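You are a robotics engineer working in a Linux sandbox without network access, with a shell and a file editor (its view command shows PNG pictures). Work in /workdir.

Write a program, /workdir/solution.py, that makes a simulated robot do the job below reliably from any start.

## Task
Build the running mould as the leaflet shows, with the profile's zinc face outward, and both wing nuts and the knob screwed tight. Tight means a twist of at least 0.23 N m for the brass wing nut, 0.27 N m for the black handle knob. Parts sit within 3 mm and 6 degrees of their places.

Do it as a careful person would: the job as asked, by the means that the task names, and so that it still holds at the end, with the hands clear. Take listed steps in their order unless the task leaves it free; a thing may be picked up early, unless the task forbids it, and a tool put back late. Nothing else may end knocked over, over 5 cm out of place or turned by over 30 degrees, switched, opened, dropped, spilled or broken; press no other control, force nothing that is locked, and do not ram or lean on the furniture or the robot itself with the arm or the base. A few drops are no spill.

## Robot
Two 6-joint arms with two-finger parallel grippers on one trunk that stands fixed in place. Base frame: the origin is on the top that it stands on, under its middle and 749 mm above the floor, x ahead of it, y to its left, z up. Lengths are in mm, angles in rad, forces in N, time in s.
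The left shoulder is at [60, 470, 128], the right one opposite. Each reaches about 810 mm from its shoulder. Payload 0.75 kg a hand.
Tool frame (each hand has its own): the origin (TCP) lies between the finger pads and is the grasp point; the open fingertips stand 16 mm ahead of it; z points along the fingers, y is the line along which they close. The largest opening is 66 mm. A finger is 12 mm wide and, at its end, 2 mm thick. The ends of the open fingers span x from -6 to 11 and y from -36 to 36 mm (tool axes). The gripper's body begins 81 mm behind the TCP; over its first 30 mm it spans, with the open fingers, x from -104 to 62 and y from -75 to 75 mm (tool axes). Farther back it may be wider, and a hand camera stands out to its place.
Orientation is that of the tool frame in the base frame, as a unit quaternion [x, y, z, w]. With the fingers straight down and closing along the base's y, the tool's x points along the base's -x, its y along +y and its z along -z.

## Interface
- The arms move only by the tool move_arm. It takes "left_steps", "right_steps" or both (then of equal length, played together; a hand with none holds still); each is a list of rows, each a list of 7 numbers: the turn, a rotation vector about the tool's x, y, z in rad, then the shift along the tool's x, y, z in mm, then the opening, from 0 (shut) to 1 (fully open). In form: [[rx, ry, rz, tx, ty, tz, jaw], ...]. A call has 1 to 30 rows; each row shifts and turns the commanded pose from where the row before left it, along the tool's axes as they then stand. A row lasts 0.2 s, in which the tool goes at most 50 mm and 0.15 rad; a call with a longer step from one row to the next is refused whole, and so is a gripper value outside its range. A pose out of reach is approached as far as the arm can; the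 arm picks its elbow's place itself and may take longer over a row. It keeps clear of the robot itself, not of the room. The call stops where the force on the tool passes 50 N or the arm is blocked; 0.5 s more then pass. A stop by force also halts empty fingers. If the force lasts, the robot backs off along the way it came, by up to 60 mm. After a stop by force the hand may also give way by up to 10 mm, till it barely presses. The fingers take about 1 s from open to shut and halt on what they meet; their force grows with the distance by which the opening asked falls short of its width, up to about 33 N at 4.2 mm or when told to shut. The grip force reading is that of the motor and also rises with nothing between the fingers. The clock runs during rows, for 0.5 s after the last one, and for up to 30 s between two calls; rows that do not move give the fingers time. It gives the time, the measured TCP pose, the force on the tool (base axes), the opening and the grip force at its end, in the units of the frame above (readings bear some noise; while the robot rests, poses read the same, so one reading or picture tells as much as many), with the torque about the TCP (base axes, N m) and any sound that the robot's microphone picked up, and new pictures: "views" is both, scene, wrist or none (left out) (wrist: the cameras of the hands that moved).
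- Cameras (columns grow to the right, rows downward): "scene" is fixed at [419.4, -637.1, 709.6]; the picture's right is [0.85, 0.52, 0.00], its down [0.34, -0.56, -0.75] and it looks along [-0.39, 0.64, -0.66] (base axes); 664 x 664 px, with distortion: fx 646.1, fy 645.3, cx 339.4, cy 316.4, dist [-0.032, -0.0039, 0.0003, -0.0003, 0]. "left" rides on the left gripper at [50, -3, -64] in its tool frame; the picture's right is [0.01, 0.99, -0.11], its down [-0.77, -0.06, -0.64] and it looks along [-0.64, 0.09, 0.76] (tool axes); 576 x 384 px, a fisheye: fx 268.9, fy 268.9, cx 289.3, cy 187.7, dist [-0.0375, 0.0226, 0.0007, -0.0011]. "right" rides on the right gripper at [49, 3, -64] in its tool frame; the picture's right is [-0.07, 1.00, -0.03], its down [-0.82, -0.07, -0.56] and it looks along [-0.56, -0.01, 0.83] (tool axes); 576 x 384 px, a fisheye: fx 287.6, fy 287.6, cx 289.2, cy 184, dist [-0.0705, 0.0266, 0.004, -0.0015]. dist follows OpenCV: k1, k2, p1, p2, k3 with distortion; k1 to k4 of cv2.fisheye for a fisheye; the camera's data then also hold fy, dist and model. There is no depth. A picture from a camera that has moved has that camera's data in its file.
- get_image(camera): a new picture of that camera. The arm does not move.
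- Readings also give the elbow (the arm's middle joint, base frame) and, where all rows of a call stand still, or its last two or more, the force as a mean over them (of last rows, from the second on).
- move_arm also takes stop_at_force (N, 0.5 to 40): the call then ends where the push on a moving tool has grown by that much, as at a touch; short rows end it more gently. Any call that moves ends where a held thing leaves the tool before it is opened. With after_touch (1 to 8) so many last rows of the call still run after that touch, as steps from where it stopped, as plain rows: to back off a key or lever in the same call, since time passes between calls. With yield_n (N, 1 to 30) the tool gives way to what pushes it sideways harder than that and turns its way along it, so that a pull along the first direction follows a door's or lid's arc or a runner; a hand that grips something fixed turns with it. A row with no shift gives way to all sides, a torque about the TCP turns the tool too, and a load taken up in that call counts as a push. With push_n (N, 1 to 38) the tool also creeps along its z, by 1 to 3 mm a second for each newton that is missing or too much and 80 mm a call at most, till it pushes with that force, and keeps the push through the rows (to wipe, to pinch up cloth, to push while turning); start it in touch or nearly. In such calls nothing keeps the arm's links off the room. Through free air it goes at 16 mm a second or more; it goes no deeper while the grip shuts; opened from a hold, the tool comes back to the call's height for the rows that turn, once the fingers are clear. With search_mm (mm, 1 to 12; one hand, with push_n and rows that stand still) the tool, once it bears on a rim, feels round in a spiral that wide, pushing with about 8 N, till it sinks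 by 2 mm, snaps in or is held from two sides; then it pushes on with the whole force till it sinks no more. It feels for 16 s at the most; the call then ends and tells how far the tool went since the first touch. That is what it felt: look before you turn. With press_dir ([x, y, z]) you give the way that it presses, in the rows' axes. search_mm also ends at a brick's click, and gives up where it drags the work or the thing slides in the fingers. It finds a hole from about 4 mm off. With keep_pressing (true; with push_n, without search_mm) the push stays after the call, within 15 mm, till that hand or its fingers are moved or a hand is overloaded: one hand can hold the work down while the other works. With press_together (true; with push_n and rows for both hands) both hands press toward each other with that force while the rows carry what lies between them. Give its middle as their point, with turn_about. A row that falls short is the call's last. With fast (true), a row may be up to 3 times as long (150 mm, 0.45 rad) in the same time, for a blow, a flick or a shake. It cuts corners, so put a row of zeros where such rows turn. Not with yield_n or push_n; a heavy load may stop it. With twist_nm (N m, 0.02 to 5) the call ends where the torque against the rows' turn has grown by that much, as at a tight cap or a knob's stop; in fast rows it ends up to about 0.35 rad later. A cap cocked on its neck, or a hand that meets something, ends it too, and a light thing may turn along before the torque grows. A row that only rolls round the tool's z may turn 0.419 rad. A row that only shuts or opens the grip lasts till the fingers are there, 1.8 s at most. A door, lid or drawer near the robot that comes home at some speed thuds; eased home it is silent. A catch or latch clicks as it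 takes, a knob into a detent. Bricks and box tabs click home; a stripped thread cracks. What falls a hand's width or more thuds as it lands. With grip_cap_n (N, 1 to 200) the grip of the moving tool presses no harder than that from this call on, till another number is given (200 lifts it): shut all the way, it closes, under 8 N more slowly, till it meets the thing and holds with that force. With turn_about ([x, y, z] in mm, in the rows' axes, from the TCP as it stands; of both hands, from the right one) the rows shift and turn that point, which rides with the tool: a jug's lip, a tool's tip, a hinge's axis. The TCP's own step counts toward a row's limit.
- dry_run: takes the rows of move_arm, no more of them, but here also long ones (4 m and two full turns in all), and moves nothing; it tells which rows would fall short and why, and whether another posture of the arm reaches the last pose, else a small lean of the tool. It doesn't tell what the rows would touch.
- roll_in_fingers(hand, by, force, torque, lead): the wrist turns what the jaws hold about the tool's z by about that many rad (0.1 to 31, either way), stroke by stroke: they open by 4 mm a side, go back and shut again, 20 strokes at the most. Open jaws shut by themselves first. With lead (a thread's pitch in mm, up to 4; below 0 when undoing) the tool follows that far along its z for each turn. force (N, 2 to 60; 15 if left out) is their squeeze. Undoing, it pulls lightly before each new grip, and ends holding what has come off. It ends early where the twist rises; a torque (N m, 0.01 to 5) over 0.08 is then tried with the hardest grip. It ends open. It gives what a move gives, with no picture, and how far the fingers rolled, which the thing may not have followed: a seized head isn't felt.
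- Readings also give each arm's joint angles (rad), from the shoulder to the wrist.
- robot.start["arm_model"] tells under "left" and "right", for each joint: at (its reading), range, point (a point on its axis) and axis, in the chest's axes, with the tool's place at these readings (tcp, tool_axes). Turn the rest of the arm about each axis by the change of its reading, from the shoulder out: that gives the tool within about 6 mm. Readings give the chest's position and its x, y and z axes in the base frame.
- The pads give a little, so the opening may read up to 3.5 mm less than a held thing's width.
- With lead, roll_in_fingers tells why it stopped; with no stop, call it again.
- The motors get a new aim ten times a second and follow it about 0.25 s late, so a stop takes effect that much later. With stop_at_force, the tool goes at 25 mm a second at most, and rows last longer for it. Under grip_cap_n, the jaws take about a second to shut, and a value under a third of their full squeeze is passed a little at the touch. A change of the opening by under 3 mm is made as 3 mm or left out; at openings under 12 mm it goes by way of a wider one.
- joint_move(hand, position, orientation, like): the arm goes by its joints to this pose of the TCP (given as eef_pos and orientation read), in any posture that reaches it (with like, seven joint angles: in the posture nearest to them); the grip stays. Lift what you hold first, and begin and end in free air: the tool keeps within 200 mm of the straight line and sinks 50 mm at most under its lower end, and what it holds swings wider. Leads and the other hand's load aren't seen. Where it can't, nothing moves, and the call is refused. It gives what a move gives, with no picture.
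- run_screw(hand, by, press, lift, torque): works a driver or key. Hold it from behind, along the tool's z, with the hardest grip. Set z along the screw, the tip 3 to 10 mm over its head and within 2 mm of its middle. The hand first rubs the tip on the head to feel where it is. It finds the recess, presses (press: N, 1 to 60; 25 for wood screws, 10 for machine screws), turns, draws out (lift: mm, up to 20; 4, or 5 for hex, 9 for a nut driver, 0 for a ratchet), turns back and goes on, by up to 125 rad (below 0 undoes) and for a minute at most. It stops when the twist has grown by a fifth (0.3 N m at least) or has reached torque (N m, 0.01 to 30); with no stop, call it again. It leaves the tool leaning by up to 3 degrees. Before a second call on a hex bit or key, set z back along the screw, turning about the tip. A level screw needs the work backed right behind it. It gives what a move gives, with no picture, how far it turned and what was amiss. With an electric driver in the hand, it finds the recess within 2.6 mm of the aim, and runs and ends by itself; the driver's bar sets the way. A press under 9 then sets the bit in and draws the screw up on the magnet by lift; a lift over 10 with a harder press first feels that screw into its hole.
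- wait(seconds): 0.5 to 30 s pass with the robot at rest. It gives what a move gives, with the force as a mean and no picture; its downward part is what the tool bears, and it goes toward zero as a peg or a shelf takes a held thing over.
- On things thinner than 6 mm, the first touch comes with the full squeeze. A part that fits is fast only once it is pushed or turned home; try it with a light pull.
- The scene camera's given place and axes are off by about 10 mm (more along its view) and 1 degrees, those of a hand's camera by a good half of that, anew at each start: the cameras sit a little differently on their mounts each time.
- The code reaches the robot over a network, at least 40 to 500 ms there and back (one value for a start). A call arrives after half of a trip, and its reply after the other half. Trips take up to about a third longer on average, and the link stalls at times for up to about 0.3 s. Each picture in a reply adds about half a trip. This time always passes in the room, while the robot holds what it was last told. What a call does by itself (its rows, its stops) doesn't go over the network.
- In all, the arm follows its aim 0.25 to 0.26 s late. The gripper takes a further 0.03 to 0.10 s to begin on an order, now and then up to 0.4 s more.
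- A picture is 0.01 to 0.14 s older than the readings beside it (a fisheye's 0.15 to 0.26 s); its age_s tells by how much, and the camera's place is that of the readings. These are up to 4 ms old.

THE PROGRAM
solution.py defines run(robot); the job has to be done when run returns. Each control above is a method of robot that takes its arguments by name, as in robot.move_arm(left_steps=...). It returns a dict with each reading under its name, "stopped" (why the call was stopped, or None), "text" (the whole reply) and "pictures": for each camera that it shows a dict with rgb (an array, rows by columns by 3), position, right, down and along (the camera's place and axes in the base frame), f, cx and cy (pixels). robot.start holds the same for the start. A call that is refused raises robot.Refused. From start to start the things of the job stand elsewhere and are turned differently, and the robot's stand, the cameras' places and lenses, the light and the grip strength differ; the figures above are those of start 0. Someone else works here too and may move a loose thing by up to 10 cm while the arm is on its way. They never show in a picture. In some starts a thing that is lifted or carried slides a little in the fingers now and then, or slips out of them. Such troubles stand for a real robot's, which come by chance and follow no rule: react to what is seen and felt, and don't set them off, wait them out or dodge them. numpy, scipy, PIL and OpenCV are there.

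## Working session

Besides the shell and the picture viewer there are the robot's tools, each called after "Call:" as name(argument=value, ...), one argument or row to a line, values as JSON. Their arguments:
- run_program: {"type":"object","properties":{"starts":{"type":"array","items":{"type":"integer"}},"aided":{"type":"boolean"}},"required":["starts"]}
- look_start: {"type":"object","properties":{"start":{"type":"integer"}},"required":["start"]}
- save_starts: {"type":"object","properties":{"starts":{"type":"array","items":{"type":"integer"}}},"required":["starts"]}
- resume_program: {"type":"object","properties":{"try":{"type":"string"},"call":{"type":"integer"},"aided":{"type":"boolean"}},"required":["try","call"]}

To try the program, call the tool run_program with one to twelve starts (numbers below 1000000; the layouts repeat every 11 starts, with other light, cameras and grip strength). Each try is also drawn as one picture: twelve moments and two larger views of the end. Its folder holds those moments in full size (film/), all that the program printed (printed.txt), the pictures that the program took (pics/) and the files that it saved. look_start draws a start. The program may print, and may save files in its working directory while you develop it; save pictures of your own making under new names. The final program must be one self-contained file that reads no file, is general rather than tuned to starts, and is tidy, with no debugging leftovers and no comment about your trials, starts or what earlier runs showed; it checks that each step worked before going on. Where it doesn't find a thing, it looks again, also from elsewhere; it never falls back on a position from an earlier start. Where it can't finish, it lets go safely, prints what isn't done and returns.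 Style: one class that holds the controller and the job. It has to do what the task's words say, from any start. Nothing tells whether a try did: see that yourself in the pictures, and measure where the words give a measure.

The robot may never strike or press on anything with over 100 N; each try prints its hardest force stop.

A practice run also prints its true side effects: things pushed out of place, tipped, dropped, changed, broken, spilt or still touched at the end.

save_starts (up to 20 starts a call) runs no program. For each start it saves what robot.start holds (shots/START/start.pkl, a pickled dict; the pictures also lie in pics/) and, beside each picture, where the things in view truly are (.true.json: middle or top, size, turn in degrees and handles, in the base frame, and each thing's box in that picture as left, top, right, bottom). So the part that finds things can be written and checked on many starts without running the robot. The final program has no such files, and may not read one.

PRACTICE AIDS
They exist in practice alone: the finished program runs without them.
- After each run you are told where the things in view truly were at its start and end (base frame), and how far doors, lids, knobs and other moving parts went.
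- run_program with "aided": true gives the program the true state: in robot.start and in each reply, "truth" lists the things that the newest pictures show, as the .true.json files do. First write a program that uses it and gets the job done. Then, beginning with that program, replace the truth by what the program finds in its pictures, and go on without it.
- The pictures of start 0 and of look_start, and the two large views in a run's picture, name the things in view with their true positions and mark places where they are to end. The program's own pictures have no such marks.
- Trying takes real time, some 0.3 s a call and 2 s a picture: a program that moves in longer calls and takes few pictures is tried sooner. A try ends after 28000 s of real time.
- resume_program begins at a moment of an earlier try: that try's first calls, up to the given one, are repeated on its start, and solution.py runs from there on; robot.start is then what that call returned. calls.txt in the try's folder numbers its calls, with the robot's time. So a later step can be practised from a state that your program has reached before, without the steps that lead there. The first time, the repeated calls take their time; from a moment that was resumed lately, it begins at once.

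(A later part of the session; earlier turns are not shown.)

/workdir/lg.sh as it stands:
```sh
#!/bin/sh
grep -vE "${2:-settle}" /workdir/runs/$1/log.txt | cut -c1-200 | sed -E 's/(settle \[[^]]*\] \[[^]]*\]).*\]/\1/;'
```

```bash
cd /workdir; ./lg.sh 025_start1 "settle|find|follow|checkpoint|watcher" | tail -110
```

```text
  805 lower [237.0 229.0 -1.0] [0.5 -2.3 4.8] False
  806 grip 14.40 15.44 33.30
  807 take nut True left tilt 10.00 0.31
  819 off [0.1 -0.5 20.3] [7.2 12.3 22.1]
  820 lower [109.1 -1.6 8.5] [-0.3 -1.7 6.8] False
  821 lower [108.9 -2.3 8.3] [0.0 0.8 -0.3] True
  825 off [-2.1 -2.2 10.9] [0.8 10.7 18.4]
  830 off [-0.1 -0.8 16.4] [11.9 18.3 18.2]
  838 off [1.1 0.8 18.3] [-5.0 -7.6 -17.0]
  839 lower [107.7 1.5 5.1] [-1.0 -1.3 3.0] False
  840 lower [107.7 1.0 5.1] [-0.7 1.6 2.0] True
  844 off [-0.1 0.1 7.1] [5.2 -2.7 -10.6]
  851 released [0.0 0.2 7.2]
  851 screwing right 0.71 [70.6 0.0 15.7] 30.00
  865 lower [229.3 104.8 4.8] [-0.9 -1.7 4.2] False
  866 lower [229.4 105.3 0.2] [1.1 -2.2 4.5] False
  867 grip 23.90 25.09 33.10
  879 lower [105.2 -1.8 4.3] [1.0 2.0 3.5] False
  880 lower [105.2 -1.2 1.1] [0.9 2.4 4.6] False
  881 lower [104.6 -1.1 -0.6] [0.5 3.2 4.2] False
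  884 stroke [0.5 -1.0 -1.0] 17.90 0.12 [-1.0 -5.4 -2.4] [229.2 104.7 104.3]
  888 stroke [-0.9 -1.1 -1.0] 18.20 0.11 [-0.2 -7.2 -2.3] [229.2 104.8 104.3]
  892 stroke [0.4 0.4 -0.8] 18.20 0.12 [0.9 5.5 1.5] [229.2 104.8 104.3]
  896 stroke [-0.1 -0.2 -0.7] 17.50 0.15 [0.3 1.7 0.1] [229.2 104.8 104.3]
  900 stroke [-1.2 -0.6 -0.9] 17.90 0.14 [-0.6 -1.5 -1.9] [229.2 104.8 104.3]
  904 stroke [-1.2 -0.9 -0.9] 18.20 0.14 [-0.2 2.8 -0.8] [229.2 104.8 104.3]
  908 stroke [-0.9 -0.5 -0.9] 18.20 0.15 [0.0 5.4 -0.7] [229.2 104.9 104.3]
  912 stroke [-1.0 -0.6 -0.9] 17.50 0.11 [0.1 -1.2 -2.3] [229.2 104.9 104.3]
  916 stroke [-0.8 -0.3 -0.9] 17.90 0.10 [0.2 2.6 -0.5] [229.2 105.0 104.3]
  920 stroke [-2.5 -0.0 -0.7] 18.20 0.12 [-0.5 2.2 -0.3] [229.2 105.1 104.3]
  924 stroke [0.3 -0.5 -0.6] 17.90 0.12 [1.3 8.1 -0.3] [229.3 105.1 104.3]
  928 stroke [-2.2 0.0 -0.8] 18.20 0.15 [-0.2 -0.2 -0.7] [229.5 105.1 104.3]
  932 stroke [0.1 -0.2 0.2] 17.90 0.05 [0.1 3.2 -1.3] [229.6 105.1 104.3]
  936 stroke [0.4 0.0 0.3] 17.90 0.13 [0.5 1.0 -1.2] [229.6 105.1 104.3]
  940 stroke [-0.6 -0.2 0.8] 18.20 0.25 [-1.1 0.4 -0.1] [230.0 105.5 104.2]
   ! 944 move_arm stopped in row 6 (right hand): the torque grew by the amount asked; the commanded pose is now the measured one
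  944 stroke [0.5 1.3 0.8] 18.20 -0.08 [-1.0 0.4 -1.0] [229.7 104.9 104.2]
   ! 945 move_arm stopped in row 1 (right hand): the held thing left the tool; the commanded pose is now the measured one
  945 tight -218.03 17.50 0.12 [-0.1 2.6 -0.2] [229.7 104.9 104.2]
  946 tight -219.31 17.50 0.20 [0.3 -0.6 -1.7] [229.7 104.9 104.2]
  947 tight -211.37 17.50 0.32 [0.8 -2.5 -2.0] [229.6 104.9 104.2]
  948 tight -199.91 17.50 0.31 [-0.1 -3.1 -1.5] [229.6 104.9 104.2]
  949 tight -189.99 17.50 0.32 [0.6 -2.3 -0.4] [229.6 104.9 104.3]
  950 tight -176.86 17.50 0.33 [0.8 -2.1 -0.4] [229.6 104.9 104.3]
  951 tight -166.94 17.50 0.36 [0.5 1.3 1.3] [229.6 104.9 104.3]
  963 seated [-0.0 0.4 0.3]
  979 lower [184.4 316.6 5.2] [0.4 -0.7 3.9] False
  980 lower [184.3 316.7 1.2] [0.1 -2.1 3.8] False
  981 lower [184.8 316.2 -0.3] [-1.2 -1.6 3.4] False
  982 grip 33.40 36.68 33.40
  983 take knob True left tilt 0.00 0.00
  995 off [1.0 -0.5 23.7] [-6.3 -8.8 3.6]
  1003 off [0.5 -0.0 19.8] [-1.0 0.4 9.0]
  1004 lower [243.7 119.4 4.1] [0.4 -2.2 4.6] False
  1005 lower [243.6 119.3 4.1] [-1.1 1.1 -0.1] True
  1009 off [0.2 0.1 7.8] [10.1 -4.8 8.1]
  1016 released [0.5 0.4 7.5]
  1016 screwing left 0.54 [68.4 0.0 16.6] 20.00
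  1031 lower [261.2 -39.9 5.1] [1.4 2.6 4.3] False
  1032 lower [261.0 -40.9 -0.3] [0.6 1.7 3.3] False
  1033 grip 24.30 25.09 32.50
  1045 lower [244.5 117.0 5.4] [-0.3 -0.9 4.6] False
  1046 lower [244.3 117.5 0.8] [1.1 -0.3 2.7] False
  1047 lower [244.4 117.5 0.3] [-0.6 -1.7 2.9] False
  1050 stroke [-0.5 -1.3 -0.4] 33.40 0.19 [0.8 -3.4 1.2] [259.9 -40.8 94.0]
  1054 stroke [0.9 -0.5 -1.2] 33.40 0.11 [1.8 -6.5 2.1] [259.8 -40.8 94.0]
  1058 stroke [0.6 0.2 -0.8] 33.40 0.11 [-0.5 0.7 -1.7] [259.7 -40.7 94.0]
  1062 stroke [0.5 0.5 -0.8] 33.40 0.13 [0.0 1.4 -1.7] [259.5 -40.5 93.8]
  1066 stroke [-0.6 0.5 -0.7] 33.40 0.11 [-0.7 -1.4 0.2] [259.3 -40.4 93.8]
  1070 stroke [-0.7 0.5 -0.8] 33.40 0.16 [-0.9 1.9 -3.8] [259.3 -40.4 93.8]
  1074 stroke [0.1 0.1 -1.2] 33.40 0.12 [3.8 -8.9 1.5] [259.3 -40.4 93.8]
  1078 stroke [0.1 1.6 -1.0] 33.40 0.14 [0.9 -1.5 -2.1] [259.2 -40.4 93.8]
  1082 stroke [-0.3 -0.2 -0.4] 32.70 0.17 [2.4 -7.4 1.1] [259.0 -40.1 93.8]
  1086 stroke [-0.1 0.4 -0.4] 32.70 0.16 [-2.7 2.6 -6.5] [258.8 -40.2 93.9]
   ! 1089 move_arm stopped in row 4 (left hand): the held thing left the tool; the commanded pose is now the measured one
  1090 stroke [-0.6 0.7 -0.6] 33.10 0.12 [-3.1 2.0 -2.5] [258.8 -39.9 93.9]
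  1094 stroke [-0.7 0.9 -0.6] 33.80 0.14 [0.1 -2.1 0.7] [258.8 -39.8 93.9]
  1098 stroke [0.7 0.6 -0.7] 34.20 0.11 [1.7 -1.6 -0.3] [258.8 -39.8 93.9]
  1102 stroke [0.2 0.3 -0.4] 34.20 0.13 [1.1 -4.1 0.3] [258.9 -39.8 93.9]
  1106 stroke [0.8 0.6 -0.6] 34.20 0.16 [2.2 -4.3 2.3] [258.9 -39.8 93.9]
  1110 stroke [0.8 0.5 -0.9] 33.80 0.16 [1.8 -3.5 0.0] [258.9 -39.8 93.9]
  1114 stroke [-0.3 1.3 -0.6] 34.20 0.16 [-4.1 8.2 0.2] [258.9 -39.7 93.9]
  1118 stroke [0.2 0.1 -0.3] 34.20 0.14 [-0.4 1.1 0.1] [258.9 -39.7 93.9]
  1122 stroke [0.2 0.2 -0.3] 34.20 0.14 [-3.1 6.6 0.3] [258.9 -39.7 93.9]
  1126 stroke [0.9 0.6 -0.2] 34.20 0.18 [-2.1 2.9 -1.1] [258.9 -39.7 93.9]
  1130 stroke [-0.5 -0.3 -0.2] 34.20 0.17 [-0.6 -0.7 0.4] [259.0 -39.8 93.9]
  1134 stroke [0.8 0.9 -0.3] 34.20 0.15 [0.6 -0.3 0.9] [259.0 -39.8 93.9]
  1138 stroke [0.4 -0.3 0.0] 34.60 0.11 [1.0 -3.4 0.8] [259.0 -39.8 93.9]
  1142 stroke [1.1 0.3 0.1] 34.60 0.18 [0.0 0.1 -0.6] [259.1 -40.0 93.9]
  1146 stroke [0.3 0.4 -0.2] 34.60 0.20 [0.0 -1.0 -1.0] [259.1 -40.0 93.9]
  1150 stroke [0.9 0.1 -0.3] 34.60 0.21 [0.7 -1.9 -0.3] [259.1 -40.1 93.9]
   ! 1154 move_arm stopped in row 15 (left hand): the torque grew by the amount asked; the commanded pose is now the measured one
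  1154 stroke [0.8 1.0 -0.3] 34.60 -0.36 [1.0 2.1 -0.4] [259.1 -40.1 93.8]
  1155 tight 411.36 34.60 -0.35 [-0.5 1.6 -0.4] [259.1 -40.1 93.8]
  1156 tight 411.36 34.60 0.12 [-2.6 3.5 -0.7] [259.1 -40.1 93.8]
  1157 tight 416.34 34.60 0.21 [-0.9 2.6 0.3] [259.1 -40.1 93.8]
  1158 tight 425.49 34.60 0.20 [-0.9 1.6 -0.2] [259.1 -40.1 93.8]
  1159 tight 436.40 34.60 0.22 [0.3 -1.2 0.0] [259.1 -40.1 93.8]
  1160 tight 447.88 34.60 0.24 [-2.6 4.1 -0.9] [259.1 -40.1 93.8]
  1161 tight 461.50 34.60 0.24 [-1.9 2.6 -0.7] [259.1 -40.1 93.8]
  1162 tight 478.22 34.60 0.20 [0.1 -2.1 1.6] [259.1 -40.1 93.8]
  1163 tight 493.23 34.60 0.21 [-3.5 3.8 0.4] [259.1 -40.1 93.8]
  1164 tight 508.38 34.60 0.16 [0.4 -3.0 0.7] [259.1 -40.1 93.8]
  1165 tight 516.02 34.60 0.20 [-2.9 4.4 -0.6] [259.1 -40.1 93.8]
  1166 tight 528.46 34.60 0.16 [-0.4 -0.6 0.6] [259.1 -40.1 93.8]
  1167 tight 544.58 34.60 0.17 [-2.4 4.7 -0.1] [259.1 -40.1 93.8]
  1168 tight 550.48 34.60 0.21 [-1.9 2.9 -0.2] [259.1 -40.0 93.8]
  1169 tight 568.39 34.60 0.17 [-0.6 -1.7 1.5] [259.1 -40.1 93.8]
  1170 tight 578.89 34.60 0.17 [-3.7 3.4 0.1] [259.2 -40.0 93.8]
  1182 seated [-0.5 -0.2 -0.3]
```

```bash
cd /workdir && wc -l src/*.py && cat build.sh dev.sh lg.sh
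```

```text
   18 src/00_head.py
  168 src/01_geom.py
  159 src/02_shapes.py
  230 src/03_edges.py
  117 src/04_calib.py
   71 src/05_job.py
  182 src/10_motion.py
  189 src/11_sight.py
  208 src/12_plan.py
  247 src/13_hand.py
   56 src/14_build.py
    7 src/99_run.py
 1652 total
#!/bin/sh
cd /workdir && cat src/*.py > solution.py && python3 -c "import ast;ast.parse(open('solution.py').read())"
#!/bin/sh
# dev.sh body.py : sources + hooks + a dev run()
cd /workdir && cat src/*.py dev/dbg.py dev/log.py "$1" > solution.py && python3 -c "import ast;ast.parse(open('solution.py').read())"
#!/bin/sh
grep -vE "${2:-settle}" /workdir/runs/$1/log.txt | cut -c1-200 | sed -E 's/(settle \[[^]]*\] \[[^]]*\]).*\]/\1/;'
```

```bash
cd /workdir && cat src/00_head.py src/01_geom.py src/02_shapes.py src/05_job.py
```

```text
"""Builds the plasterer's running mould.

The hand cameras first calibrate both arms on the grain of the bench. Every part is then found
and followed by fitting the edges of its shape to the pictures, on the bench and in the fingers.
Lengths are in mm, angles in rad, and poses are 4 x 4 matrices in the base frame.
"""
from itertools import islice, product
from types import SimpleNamespace as Record

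import cv2
import numpy as np
from numpy.linalg import inv, norm
from scipy.spatial import ConvexHull
from scipy.spatial.distance import cdist
from scipy.spatial.transform import Rotation

RANDOM = np.random.default_rng(0)

# ---------------------------------------------------------------- poses


def rot(axis, angle):
    """Rotation matrix about axis 0, 1 or 2."""
    c, s = np.cos(angle), np.sin(angle)
    i, j = (axis + 1) % 3, (axis + 2) % 3
    R = np.eye(3)
    R[i, i], R[i, j], R[j, i], R[j, j] = c, -s, s, c
    return R


def rigid(R, p):
    T = np.eye(4)
    T[:3, :3], T[:3, 3] = R, p
    return T


def at(x=0.0, y=0.0, z=0.0, yaw=0.0):
    return rigid(rot(2, yaw), (x, y, z))


def carry(T, points):
    return np.asarray(points, float) @ T[:3, :3].T + T[:3, 3]


def nudge(T, step):
    """T shifted by step[:3] and turned about its own origin by step[3:]."""
    return rigid(Rotation.from_rotvec(step[3:]).as_matrix() @ T[:3, :3], T[:3, 3] + step[:3])


def differ(A, B):
    """The step that nudges B to A."""
    return np.r_[A[:3, 3] - B[:3, 3], Rotation.from_matrix(A[:3, :3] @ B[:3, :3].T).as_rotvec()]


def unit(v):
    return v / (norm(v, axis=-1, keepdims=True) + 1e-12)


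def yaw_of(T):
    return np.arctan2(T[1, 0], T[0, 0])


def wrap(angle):
    return (angle + np.pi) % (2 * np.pi) - np.pi


# ---------------------------------------------------------------- cameras


def project(lens, points):
    """Pixels, in a hand's fisheye, of points that are given in its frame."""
    x, y, z = points[..., 0], points[..., 1], points[..., 2]
    k = [float(c) for c in lens["dist"]]
    r = np.hypot(x, y) + 1e-6
    t = np.arctan2(r, z)
    s = t * t
    gain = np.where(t < 1.35, t * (1 + s * (k[0] + s * (k[1] + s * (k[2] + s * k[3])))), 9) / r
    return np.stack([lens["cx"] + lens["f"] * gain * x, lens["cy"] + lens["fy"] * gain * y], -1)


def pixels_of(view, points):
    return project(view.lens, (points - view.T[:3, 3].astype(points.dtype)) @ view.T[:3, :3].astype(points.dtype))


def camera_pose(lens):
    u, _, v = np.linalg.svd(np.array([lens["right"], lens["down"], lens["along"]]).T)
    return rigid(u @ v, lens["position"])


def sample(image, pixels):
    """Bilinear samples at a two-dimensional array of pixels; zero outside the picture."""
    return cv2.remap(image, pixels.astype(np.float32), None, cv2.INTER_LINEAR)


def blur(image, sigma):
    return cv2.GaussianBlur(image, (0, 0), sigma)


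def level_grid(low, high, z, step):
    """Points of a level rectangle; x runs along the columns."""
    x, y = np.meshgrid(np.arange(low[0], high[0], step), np.arange(low[1], high[1], step))
    return np.dstack([x, y, np.full(x.shape, z)]).astype(np.float32)


# ---------------------------------------------------------------- an arm, in its shoulder's frame

UPPER_ARM, FOREARM, HAND = np.array([59.55, 0.0, 300.0]), 300.0, 199.75
REACH = 600.0                                            # from the shoulder to the wrist
LOW = np.array([-3.0, -1.75, 0.4, -2.2, 0.3, -3.0])
HIGH = np.array([3.0, 1.18, 3.0, 2.2, 2.15, 3.0])
SAG = np.array([0, 2.2, 3.0, 12.0, 12.0, 0]) / 1000      # rad per N m
SLACK = np.array([16, 45, 0, 20, 0, 20]) / 1000          # a turn that gets a joint past its friction
ROLL, STROKE = np.eye(6)[5], np.linspace(0, 3.75, 7)     # the last joint, and the turns it makes to drive a nut
PARKED = np.array([0, -0.4, 1.6, 0, 1.8, 0])
OPEN, MARGIN = 66.0, 18.0                                # the jaws' widest opening; room to keep on the way
SIDE_GAP = 6.0                                           # room between a part and each finger that passes it
DOWN = rot(1, np.pi)
TIPS, PADS = 15.5, at(3.5, 0, 8)                         # the fingertips and the pads' middle, in the tool's frame


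def skeleton(q):
    """Tool pose, a point on each joint's axis, and the axes, at the joint angles q."""
    waist = rot(2, q[0])
    elbow = waist @ rot(1, q[1]) @ UPPER_ARM
    fore = waist @ rot(1, q[1] + q[2]) @ rot(2, q[3])
    wrist = elbow + FOREARM * fore[:, 2]
    tool = fore @ rot(1, q[4]) @ rot(2, q[5])
    points = np.array([0 * elbow, 0 * elbow, elbow, wrist, wrist, wrist])
    axes = np.array([waist[:, 2], waist[:, 1], waist[:, 1], fore[:, 2], fore[:, 1], tool[:, 2]])
    return rigid(tool, wrist + HAND * tool[:, 2]), points, axes


def forward(q):
    return skeleton(q)[0]


def inverse(T):
    """Elbow-up joint angles of a tool pose; the arm is stretched toward one out of reach."""
    wrist = T[:3, 3] - HAND * T[:3, 2]
    upper, crook = norm(UPPER_ARM), np.arctan2(UPPER_ARM[0], UPPER_ARM[2])
    bend = np.arccos(np.clip((wrist @ wrist - upper**2 - FOREARM**2) / (2 * upper * FOREARM), -1, 1))
    waist = np.arctan2(wrist[1], wrist[0])
    lean = np.arctan2(norm(wrist[:2]), wrist[2])
    lean -= np.arctan2(FOREARM * np.sin(bend), upper + FOREARM * np.cos(bend))
    M = (rot(2, waist) @ rot(1, lean + bend)).T @ T[:3, :3]
    return np.array([waist, lean - crook, bend + crook, np.arctan2(M[1, 2], M[0, 2]),
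                     np.arccos(np.clip(M[2, 2], -1, 1)), np.arctan2(M[2, 1], -M[2, 0])])


def stride(turns):
    """About how far the hand goes for these turns of the joints."""
    return norm(turns * (450, 450, 350, 200, 200, 130))


def weight_torque(q, load=0.0):
    """Torque (N m) on each joint from the arm's weight and a load (kg) in the fingers."""
    T, points, axes = skeleton(q)
    masses = ((2, 0.8, 0.6 * points[2]), (3, 0.75, 0.45 * points[2] + 0.55 * points[3]),
              (6, 0.9, carry(T, (-10, 0, -120))), (6, load, T[:3, 3]))
    torque = np.zeros(6)
    for n, mass, centre in masses:
        lever = centre - points[:n]
        torque[:n] += 9.81e-3 * mass * (lever[:, 0] * axes[:n, 1] - lever[:, 1] * axes[:n, 0])
    return torque


# Balls (x, y, z, radius) that cover a shut finger and the rest of the hand, in the tool's frame, and the mast.
FINGER_BALLS = np.array([(0.5, 1.5, 13, 2.7), (6.5, 1.5, 13, 2.7), (0, 3, 5, 4), (8, 3, 5, 4), (0, 5, -7, 6),
                         (10, 5, -7, 6), (1, 8, -22, 9), (12, 8, -22, 9), (7, 14, -44, 21), (7, 18, -64, 26),
                         (0, 20, -100, 28)])
PALM_BALLS = np.array([(0, 50, -105, 28), (0, -50, -105, 28), (54, 0, -70, 20), (42, 0, -98, 22), (0, 0, -115, 38),
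                       (-55, 0, -125, 25), (-88, 0, -112, 35), (0, 0, -160, 40), (0, 0, -200, 48)], float)
MAST_BALLS = np.array([(0, 0, z, 52) for z in (0, 25, 50)] + [(-0.28 * (z - 60), 0, z, 32) for z in range(90, 700, 30)])


def arm_balls(q, gap):
    """Balls that cover the hand and, as the last ten, the forearm and the upper arm."""
    T, (_, _, elbow, wrist, _, _), _ = skeleton(q)
    finger = FINGER_BALLS + (0, gap / 2, 0, 0)
    hand = np.vstack([finger, finger * (1, -1, 1, 1), PALM_BALLS])
    hand[:, :3] = carry(T, hand[:, :3])
    share = np.arange(6)[:, None] / 6
    links = np.vstack([elbow + share * (wrist - elbow), (1 - share[1:5]) * elbow])
    return np.vstack([hand, np.hstack([links, np.full((10, 1), 44)])])


# ---------------------------------------------------------------- shapes


def box(xs, ys, zs):
    return np.array(list(product(xs, ys, zs)), float)


def prism(outline, half):
    """An outline in x and z, drawn out along y."""
    return np.array([(x, y, z) for x, z in outline for y in (-half, half)], float)


def turned(profile, x=0.0, y=0.0):
    """A profile of (radius, z), turned about an upright axis."""
    angles = np.arange(24) * np.pi / 12
    return np.array([(x + r * np.cos(a), y + r * np.sin(a), z) for r, z in profile for a in angles])


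def stud(x, y, foot, top):
    return turned([(3, foot), (3, top - 1.5), (2, top)], x, y)


def shape(pieces, holes=(), spacing=3.0):
    """A solid made of convex pieces, with sample points along its edges and its holes' rims."""
    hulls = [ConvexHull(piece) for piece in pieces]
    planes = [np.unique(hull.equations.round(4), axis=0) for hull in hulls]
    rows = []
    for hull in hulls:
        for face, k in product(range(len(hull.simplices)), range(3)):
            other = hull.neighbors[face, k]
            one, two = hull.equations[face, :3], hull.equations[other, :3]
            if face < other and one @ two < 0.9995:
                a, b = hull.points[np.delete(hull.simplices[face], k)]
                count = max(1, round(norm(b - a) / spacing))
                rows += [(a + (b - a) * (i + 0.5) / count, unit(b - a), one, two) for i in range(count)]
    rows = np.array(rows)
    rounded = (rows[:, 2] * rows[:, 3]).sum(1) > 0.9
    angles = (np.arange(24)[:, None, None] + 0.5) * np.pi / 12
    probes = rows[:, 0] + 0.2 * (np.cos(angles) * rows[:, 2] + np.sin(angles) * np.cross(rows[:, 1], rows[:, 2]))
    buried = np.any([(probes @ p[:, :3].T + p[:, 3] < 0).all(2) for p in planes], 0).sum(0)
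    real = (buried < 24) & (rounded | (buried != 12))
    rows, rounded = list(rows[real]), list(rounded[real])
    for centre, radius, normal in holes:
        side = np.roll(normal, 1)
        for a in angles.ravel():
            spoke = np.cos(a) * side + np.sin(a) * np.cross(normal, side)
            rows.append((centre + radius * spoke, np.cross(normal, spoke), normal, normal))
            rounded.append(False)
    rows, corners = np.array(rows, float), np.vstack(pieces)
    spots = rows[np.unique(rows[:, 0] // (4 * spacing), axis=0, return_index=True)[1], 0]
    return Record(pieces=pieces, planes=planes, points=rows[:, 0], tangents=rows[:, 1], normals=rows[:, 2:],
                  rounded=np.array(rounded), spots=spots, low=corners.min(0), high=corners.max(0),
                  boxes=np.array([(piece.min(0), piece.max(0)) for piece in pieces]))


def resized(solid, scale):
    lengths = {key: scale * getattr(solid, key) for key in ("points", "spots", "low", "high", "boxes")}
    return Record(**{**vars(solid), **lengths, "planes": [planes * (1, 1, 1, scale) for planes in solid.planes]})


def middle(thing):
    return carry(thing.pose, (thing.solid.low + thing.solid.high) / 2)


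def among(thing, things):
    return any(thing is other for other in things)


def cloud(solid, pose):
    """Small balls along a solid's edges."""
    return np.hstack([carry(pose, solid.spots), np.ones((len(solid.spots), 1))])


def apart(balls, others):
    return (cdist(balls[:, :3], others[:, :3]) - others[:, 3] - balls[:, 3:]).min()


def distance_to(thing, points):
    """Distance of each point from the boxes round a thing's pieces."""
    local = ((points - thing.pose[:3, 3]) @ thing.pose[:3, :3])[:, None]
    outside = np.maximum(thing.solid.boxes[:, 0] - local, local - thing.solid.boxes[:, 1])
    return (norm(outside.clip(0), axis=2) + outside.max(2).clip(None, 0)).min(1)


def blocked(solid, points, eye, margin):
    """Which lines of sight from the points to the eye pass through the solid (all in its frame)."""
    ray = eye - points + 1e-9
    a, b = (solid.low - margin - points) / ray, (solid.high + margin - points) / ray
    near = np.flatnonzero(np.minimum(a, b).max(1).clip(0) < np.maximum(a, b).min(1).clip(None, 1))
    hit = np.zeros(len(points), bool)
    for planes in solid.planes if len(near) else ():
        start = points[near] @ planes[:, :3].T + planes[:, 3] - margin
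        rate = ray[near] @ planes[:, :3].T + 1e-12
        cross = -start / rate
        hit[near] |= np.where(rate < 0, cross, 0).max(1).clip(0) < np.where(rate > 0, cross, 1).min(1).clip(None, 1)
    return hit


TOP, LAP, BRACE = 85.0, 45.0, 12.0    # top of slipper and stock, floor of their joint, a brace's thickness
STUD_X, STUD_Y, HOLES = 165.0, 88.0, 93.5
UP = np.array([0.0, 0.0, 1.0])


def slipper_shape():
    half = prism([(9.7, LAP), (110, LAP), (110, TOP - 6), (104, TOP), (11.8, TOP), (9.7, TOP - 4)], 20)[:, (1, 0, 2)]
    return shape([box((-20, 20), (-110, 110), (0, LAP)), half, half * (1, -1, 1),
                  box((-18, 18), (70.5, 104), (TOP, TOP + BRACE)),
                  stud(0, -STUD_Y, TOP, 108), stud(0, STUD_Y, TOP + BRACE, 120)])


def stock_shape():
    spans = [(-42, 0, -21, 0), (-21, LAP, 21, LAP), (21, 0, 48, 0), (48, 21, 131, 59), (131, 59, 149, 59),
             (149, 59, 174, 39), (174, 39, 188, 10), (188, 10, 196, 0.1), (196, 0, 226, 0)]
    board = [prism([(a, u), (b, v), (b, TOP), (a, TOP)], 9) for a, u, b, v in spans]
    lips = [np.vstack([box(xs, (-23, -15), (0, 75)), box(xs, (-23, -17.7), (80,))]) for xs in ((23.5, 42.5), (197, 216))]
    spacers = [box(xs, (-15, -9), (0, 80)) for xs in ((23.5, 32), (207.5, 216))]
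    return shape(board + lips + spacers + [stud(STUD_X, 0, TOP, 121)], [((0, 0, TOP), 4, UP)])


def plate_shape():
    spans = [(-85.5, 0, -75, 0), (-75, 12, -20, 19), (-20, 19, -3, 25), (-3, 25, 11.5, 42), (11.5, 50, 26, 50),
             (26, 42, 44, 37), (44, 37, 59, 23), (59, 23, 70, 4), (70, 0, 85.5, 0)]
    sheet = [prism([(a, u), (b, v), (b, 80), (a, 80)], 2.5) for a, u, b, v in spans]
    return shape(sheet + [box((-68, -36), (-2.5, 2.5), (80, 107))],
                 [((-52, 2.5 * side, 97.5), 3.5, np.array([0.0, side, 0.0])) for side in (-1, 1)])


def nut_shape():
    wing = prism([(4.5, 0.5), (8, 0.5), (15.8, 9), (15.8, 19), (11, 19), (4.5, 9)], 2)
    return shape([turned([(8, 0), (8, 9)]), wing, wing * (-1, 1, 1)], [((0, 0, 9), 2.8, UP)], 1.2)


def knob_shape():
    return shape([turned([(11.8, 0), (11.8, 16), (11, 22)]), turned([(11, 22), (17, 31), (19, 42), (15, 51), (4, 55)])], spacing=2.0)


def finger_shape(side):
    blade = [(x, y, 15.5) for x in (-2, 9) for y in (0, 2.5)]
    blade += [(-10.5, 6, -42), (25.5, 6, -42), (-10.5, 21, -42), (23, 21, -42)]
    knuckle = blade[4:] + [(-13, 9.4, -75), (31, 7.3, -55), (-13, 32, -75), (24, 32, -46), (27, 32, -62), (-13, 32, -46)]
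    return shape([np.array(piece, float) * (1, side, 1) for piece in (blade, knuckle)])


SHAPES = {
    "slipper": slipper_shape(),
    "stock": stock_shape(),
    "plate": plate_shape(),
    "pin": shape([turned([(2.2, 0), (3.85, 4), (3.85, 58)]), turned([(8.85, 58), (8.85, 73.7)])], spacing=2.0),
    "brace": shape([box((-107.5, 107.5), (-13, 13), (0, BRACE))], [((x, 0, BRACE), 3.75, UP) for x in (-HOLES, HOLES)]),
    "nut": nut_shape(),
    "knob": knob_shape(),
    "block": shape([box((-115, 115), (-22, 22), (0, 24))]),
}
ARM_BASE = shape([box((-100, 100), (-45, 45), (-128, -120)), box((-72, 72), (-72, 72), (-128, -120)),
                  box((-58, 58), (-58, 58), (-128, 35)), box((-182, 0), (-42, 42), (-128, -50))], spacing=50)
LEAFLET, LEAFLET_LEAN = shape([box((-230, 230), (0, 80), (0, 325))], spacing=50), rigid(rot(0, -0.6), (0, 0, 0))
FINGERS = {side: finger_shape(side) for side in (-1, 1)}


# ---------------------------------------------------------------- the job

HALF_TURNS, ANY_TURN = np.arange(2) * np.pi, np.arange(12) * np.pi / 6
AWAY = at(z=-1000)
TILTS = np.radians([0, 10, -10, 20, -20, 30, -30])


def kind(rim, least, foot=0, guesses=(0,), width=0, mass=0, holds=(), spins=HALF_TURNS, tilts=TILTS, alike=(0,), off=3.5,
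         keys=((0, 0, 0),), fork=0, stroke=np.pi + 0.3):
    """How a kind of part is found and held.

    rim: height of the edges it is sought by; least: the support that shows it; foot: height at which it stands;
    guesses: turns that its rim doesn't tell apart; holds: where the fingertips go, with the hand at one of the spins
    and tilts, and the tool's axis off behind them; alike: turns that leave it as it was."""
    return Record(**locals())


KINDS = {
    "brace": kind(BRACE, 0.55, width=26, mass=0.04, holds=[(x, 0, 1.5) for x in (0, 20, -20, 40, -40, 62, -62)], alike=HALF_TURNS,
                  keys=[(-HOLES, 0, 0), (HOLES, 0, 0)]),
    "slipper": kind(TOP, 0.45, guesses=HALF_TURNS, width=40, mass=0.4, holds=[(0, 0, 34)],
                    spins=HALF_TURNS + np.pi / 2, tilts=(0,)),
    "stock": kind(TOP, 0.45, guesses=HALF_TURNS, width=18, mass=0.15, holds=[(x, 0, 62) for x in (90, 72, 108)],
                  keys=[(0, 0, 0), (0, 0, LAP)]),
    "block": kind(24, 0.45),
    "pin": kind(73.7, 0.5, foot=4, width=17.7, mass=0.01, holds=[(0, 0, 60)], spins=ANY_TURN, alike=ANY_TURN),
    "plate": kind(80, 0.35, foot=4, width=5, mass=0.06, holds=[(-7, 0, 69)], keys=[(-82, 0, 0), (82, 0, 0)]),
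    "knob": kind(42, 0.45, width=38, mass=0.04, holds=[(0, 0, 25)], spins=ANY_TURN, alike=ANY_TURN, off=0, fork=-3.5, stroke=2.3),
    "nut": kind(9, 0.3, guesses=ANY_TURN[:6], width=16, mass=0.02, holds=[(0, 0, 1)], alike=ANY_TURN, off=0, fork=2.5),
}
BRACE_END = kind(BRACE, 0.55, width=26, holds=[(x, 0, 1.5) for x in (80, -80, 97, -97)], tilts=np.r_[TILTS, 0.7, -0.7, 0.85, -0.85])


def new_part(name, scale, pose=at()):
    return Record(name=name, kind=KINDS[name], solid=resized(SHAPES[name], scale), pose=pose)


def place(parts, poses):
    for part, pose in zip(parts, poses):
        part.pose = pose


def price(plan):
    return plan.cost if plan else np.inf


def cheapest(plans):
    return min(plans, key=price, default=None)


def brace_seat(side, z):
    return at(STUD_X / 2, side * STUD_Y / 2, z, np.arctan2(-side * STUD_Y, STUD_X))


def stage(name, kind, seat, hosts, entries, aside=0.0, release=0.0, twist=0.0):
    """One of the leaflet's steps after the slipper.

    seat: the part's pose in the mould; hosts: what carries its two ends (0 the slipper, 1 the stock); entries: the
    heights over the seat at which it enters something; aside: how far toward a chamfer it is aimed; release: the
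    height from which it slides home by itself; twist: how tight it is screwed, in N m."""
    return Record(**locals())


STEPS = [stage("stock", "stock", at(), (0, 0), (TOP, TOP - LAP)),
         stage("pin", "pin", at(z=TOP - 58), (1, 1), (58,)),
         stage("profile plate", "plate", at(119.7, -12, 4), (1, 1), (81,), aside=-1, release=14),
         stage("low brace", "brace", brace_seat(-1, TOP), (0, 1), (36, 23)),
         stage("high brace", "brace", brace_seat(1, TOP + BRACE), (0, 1), (24,)),
         stage("low wing nut", "nut", at(0, -STUD_Y, TOP + BRACE), (0, 0), (11,), twist=0.35),
         stage("high wing nut", "nut", at(0, STUD_Y, TOP + 2 * BRACE), (0, 0), (11,), twist=0.35),
         stage("knob", "knob", at(STUD_X, 0, TOP + 2 * BRACE), (1, 1), (12,), twist=0.4)]
```

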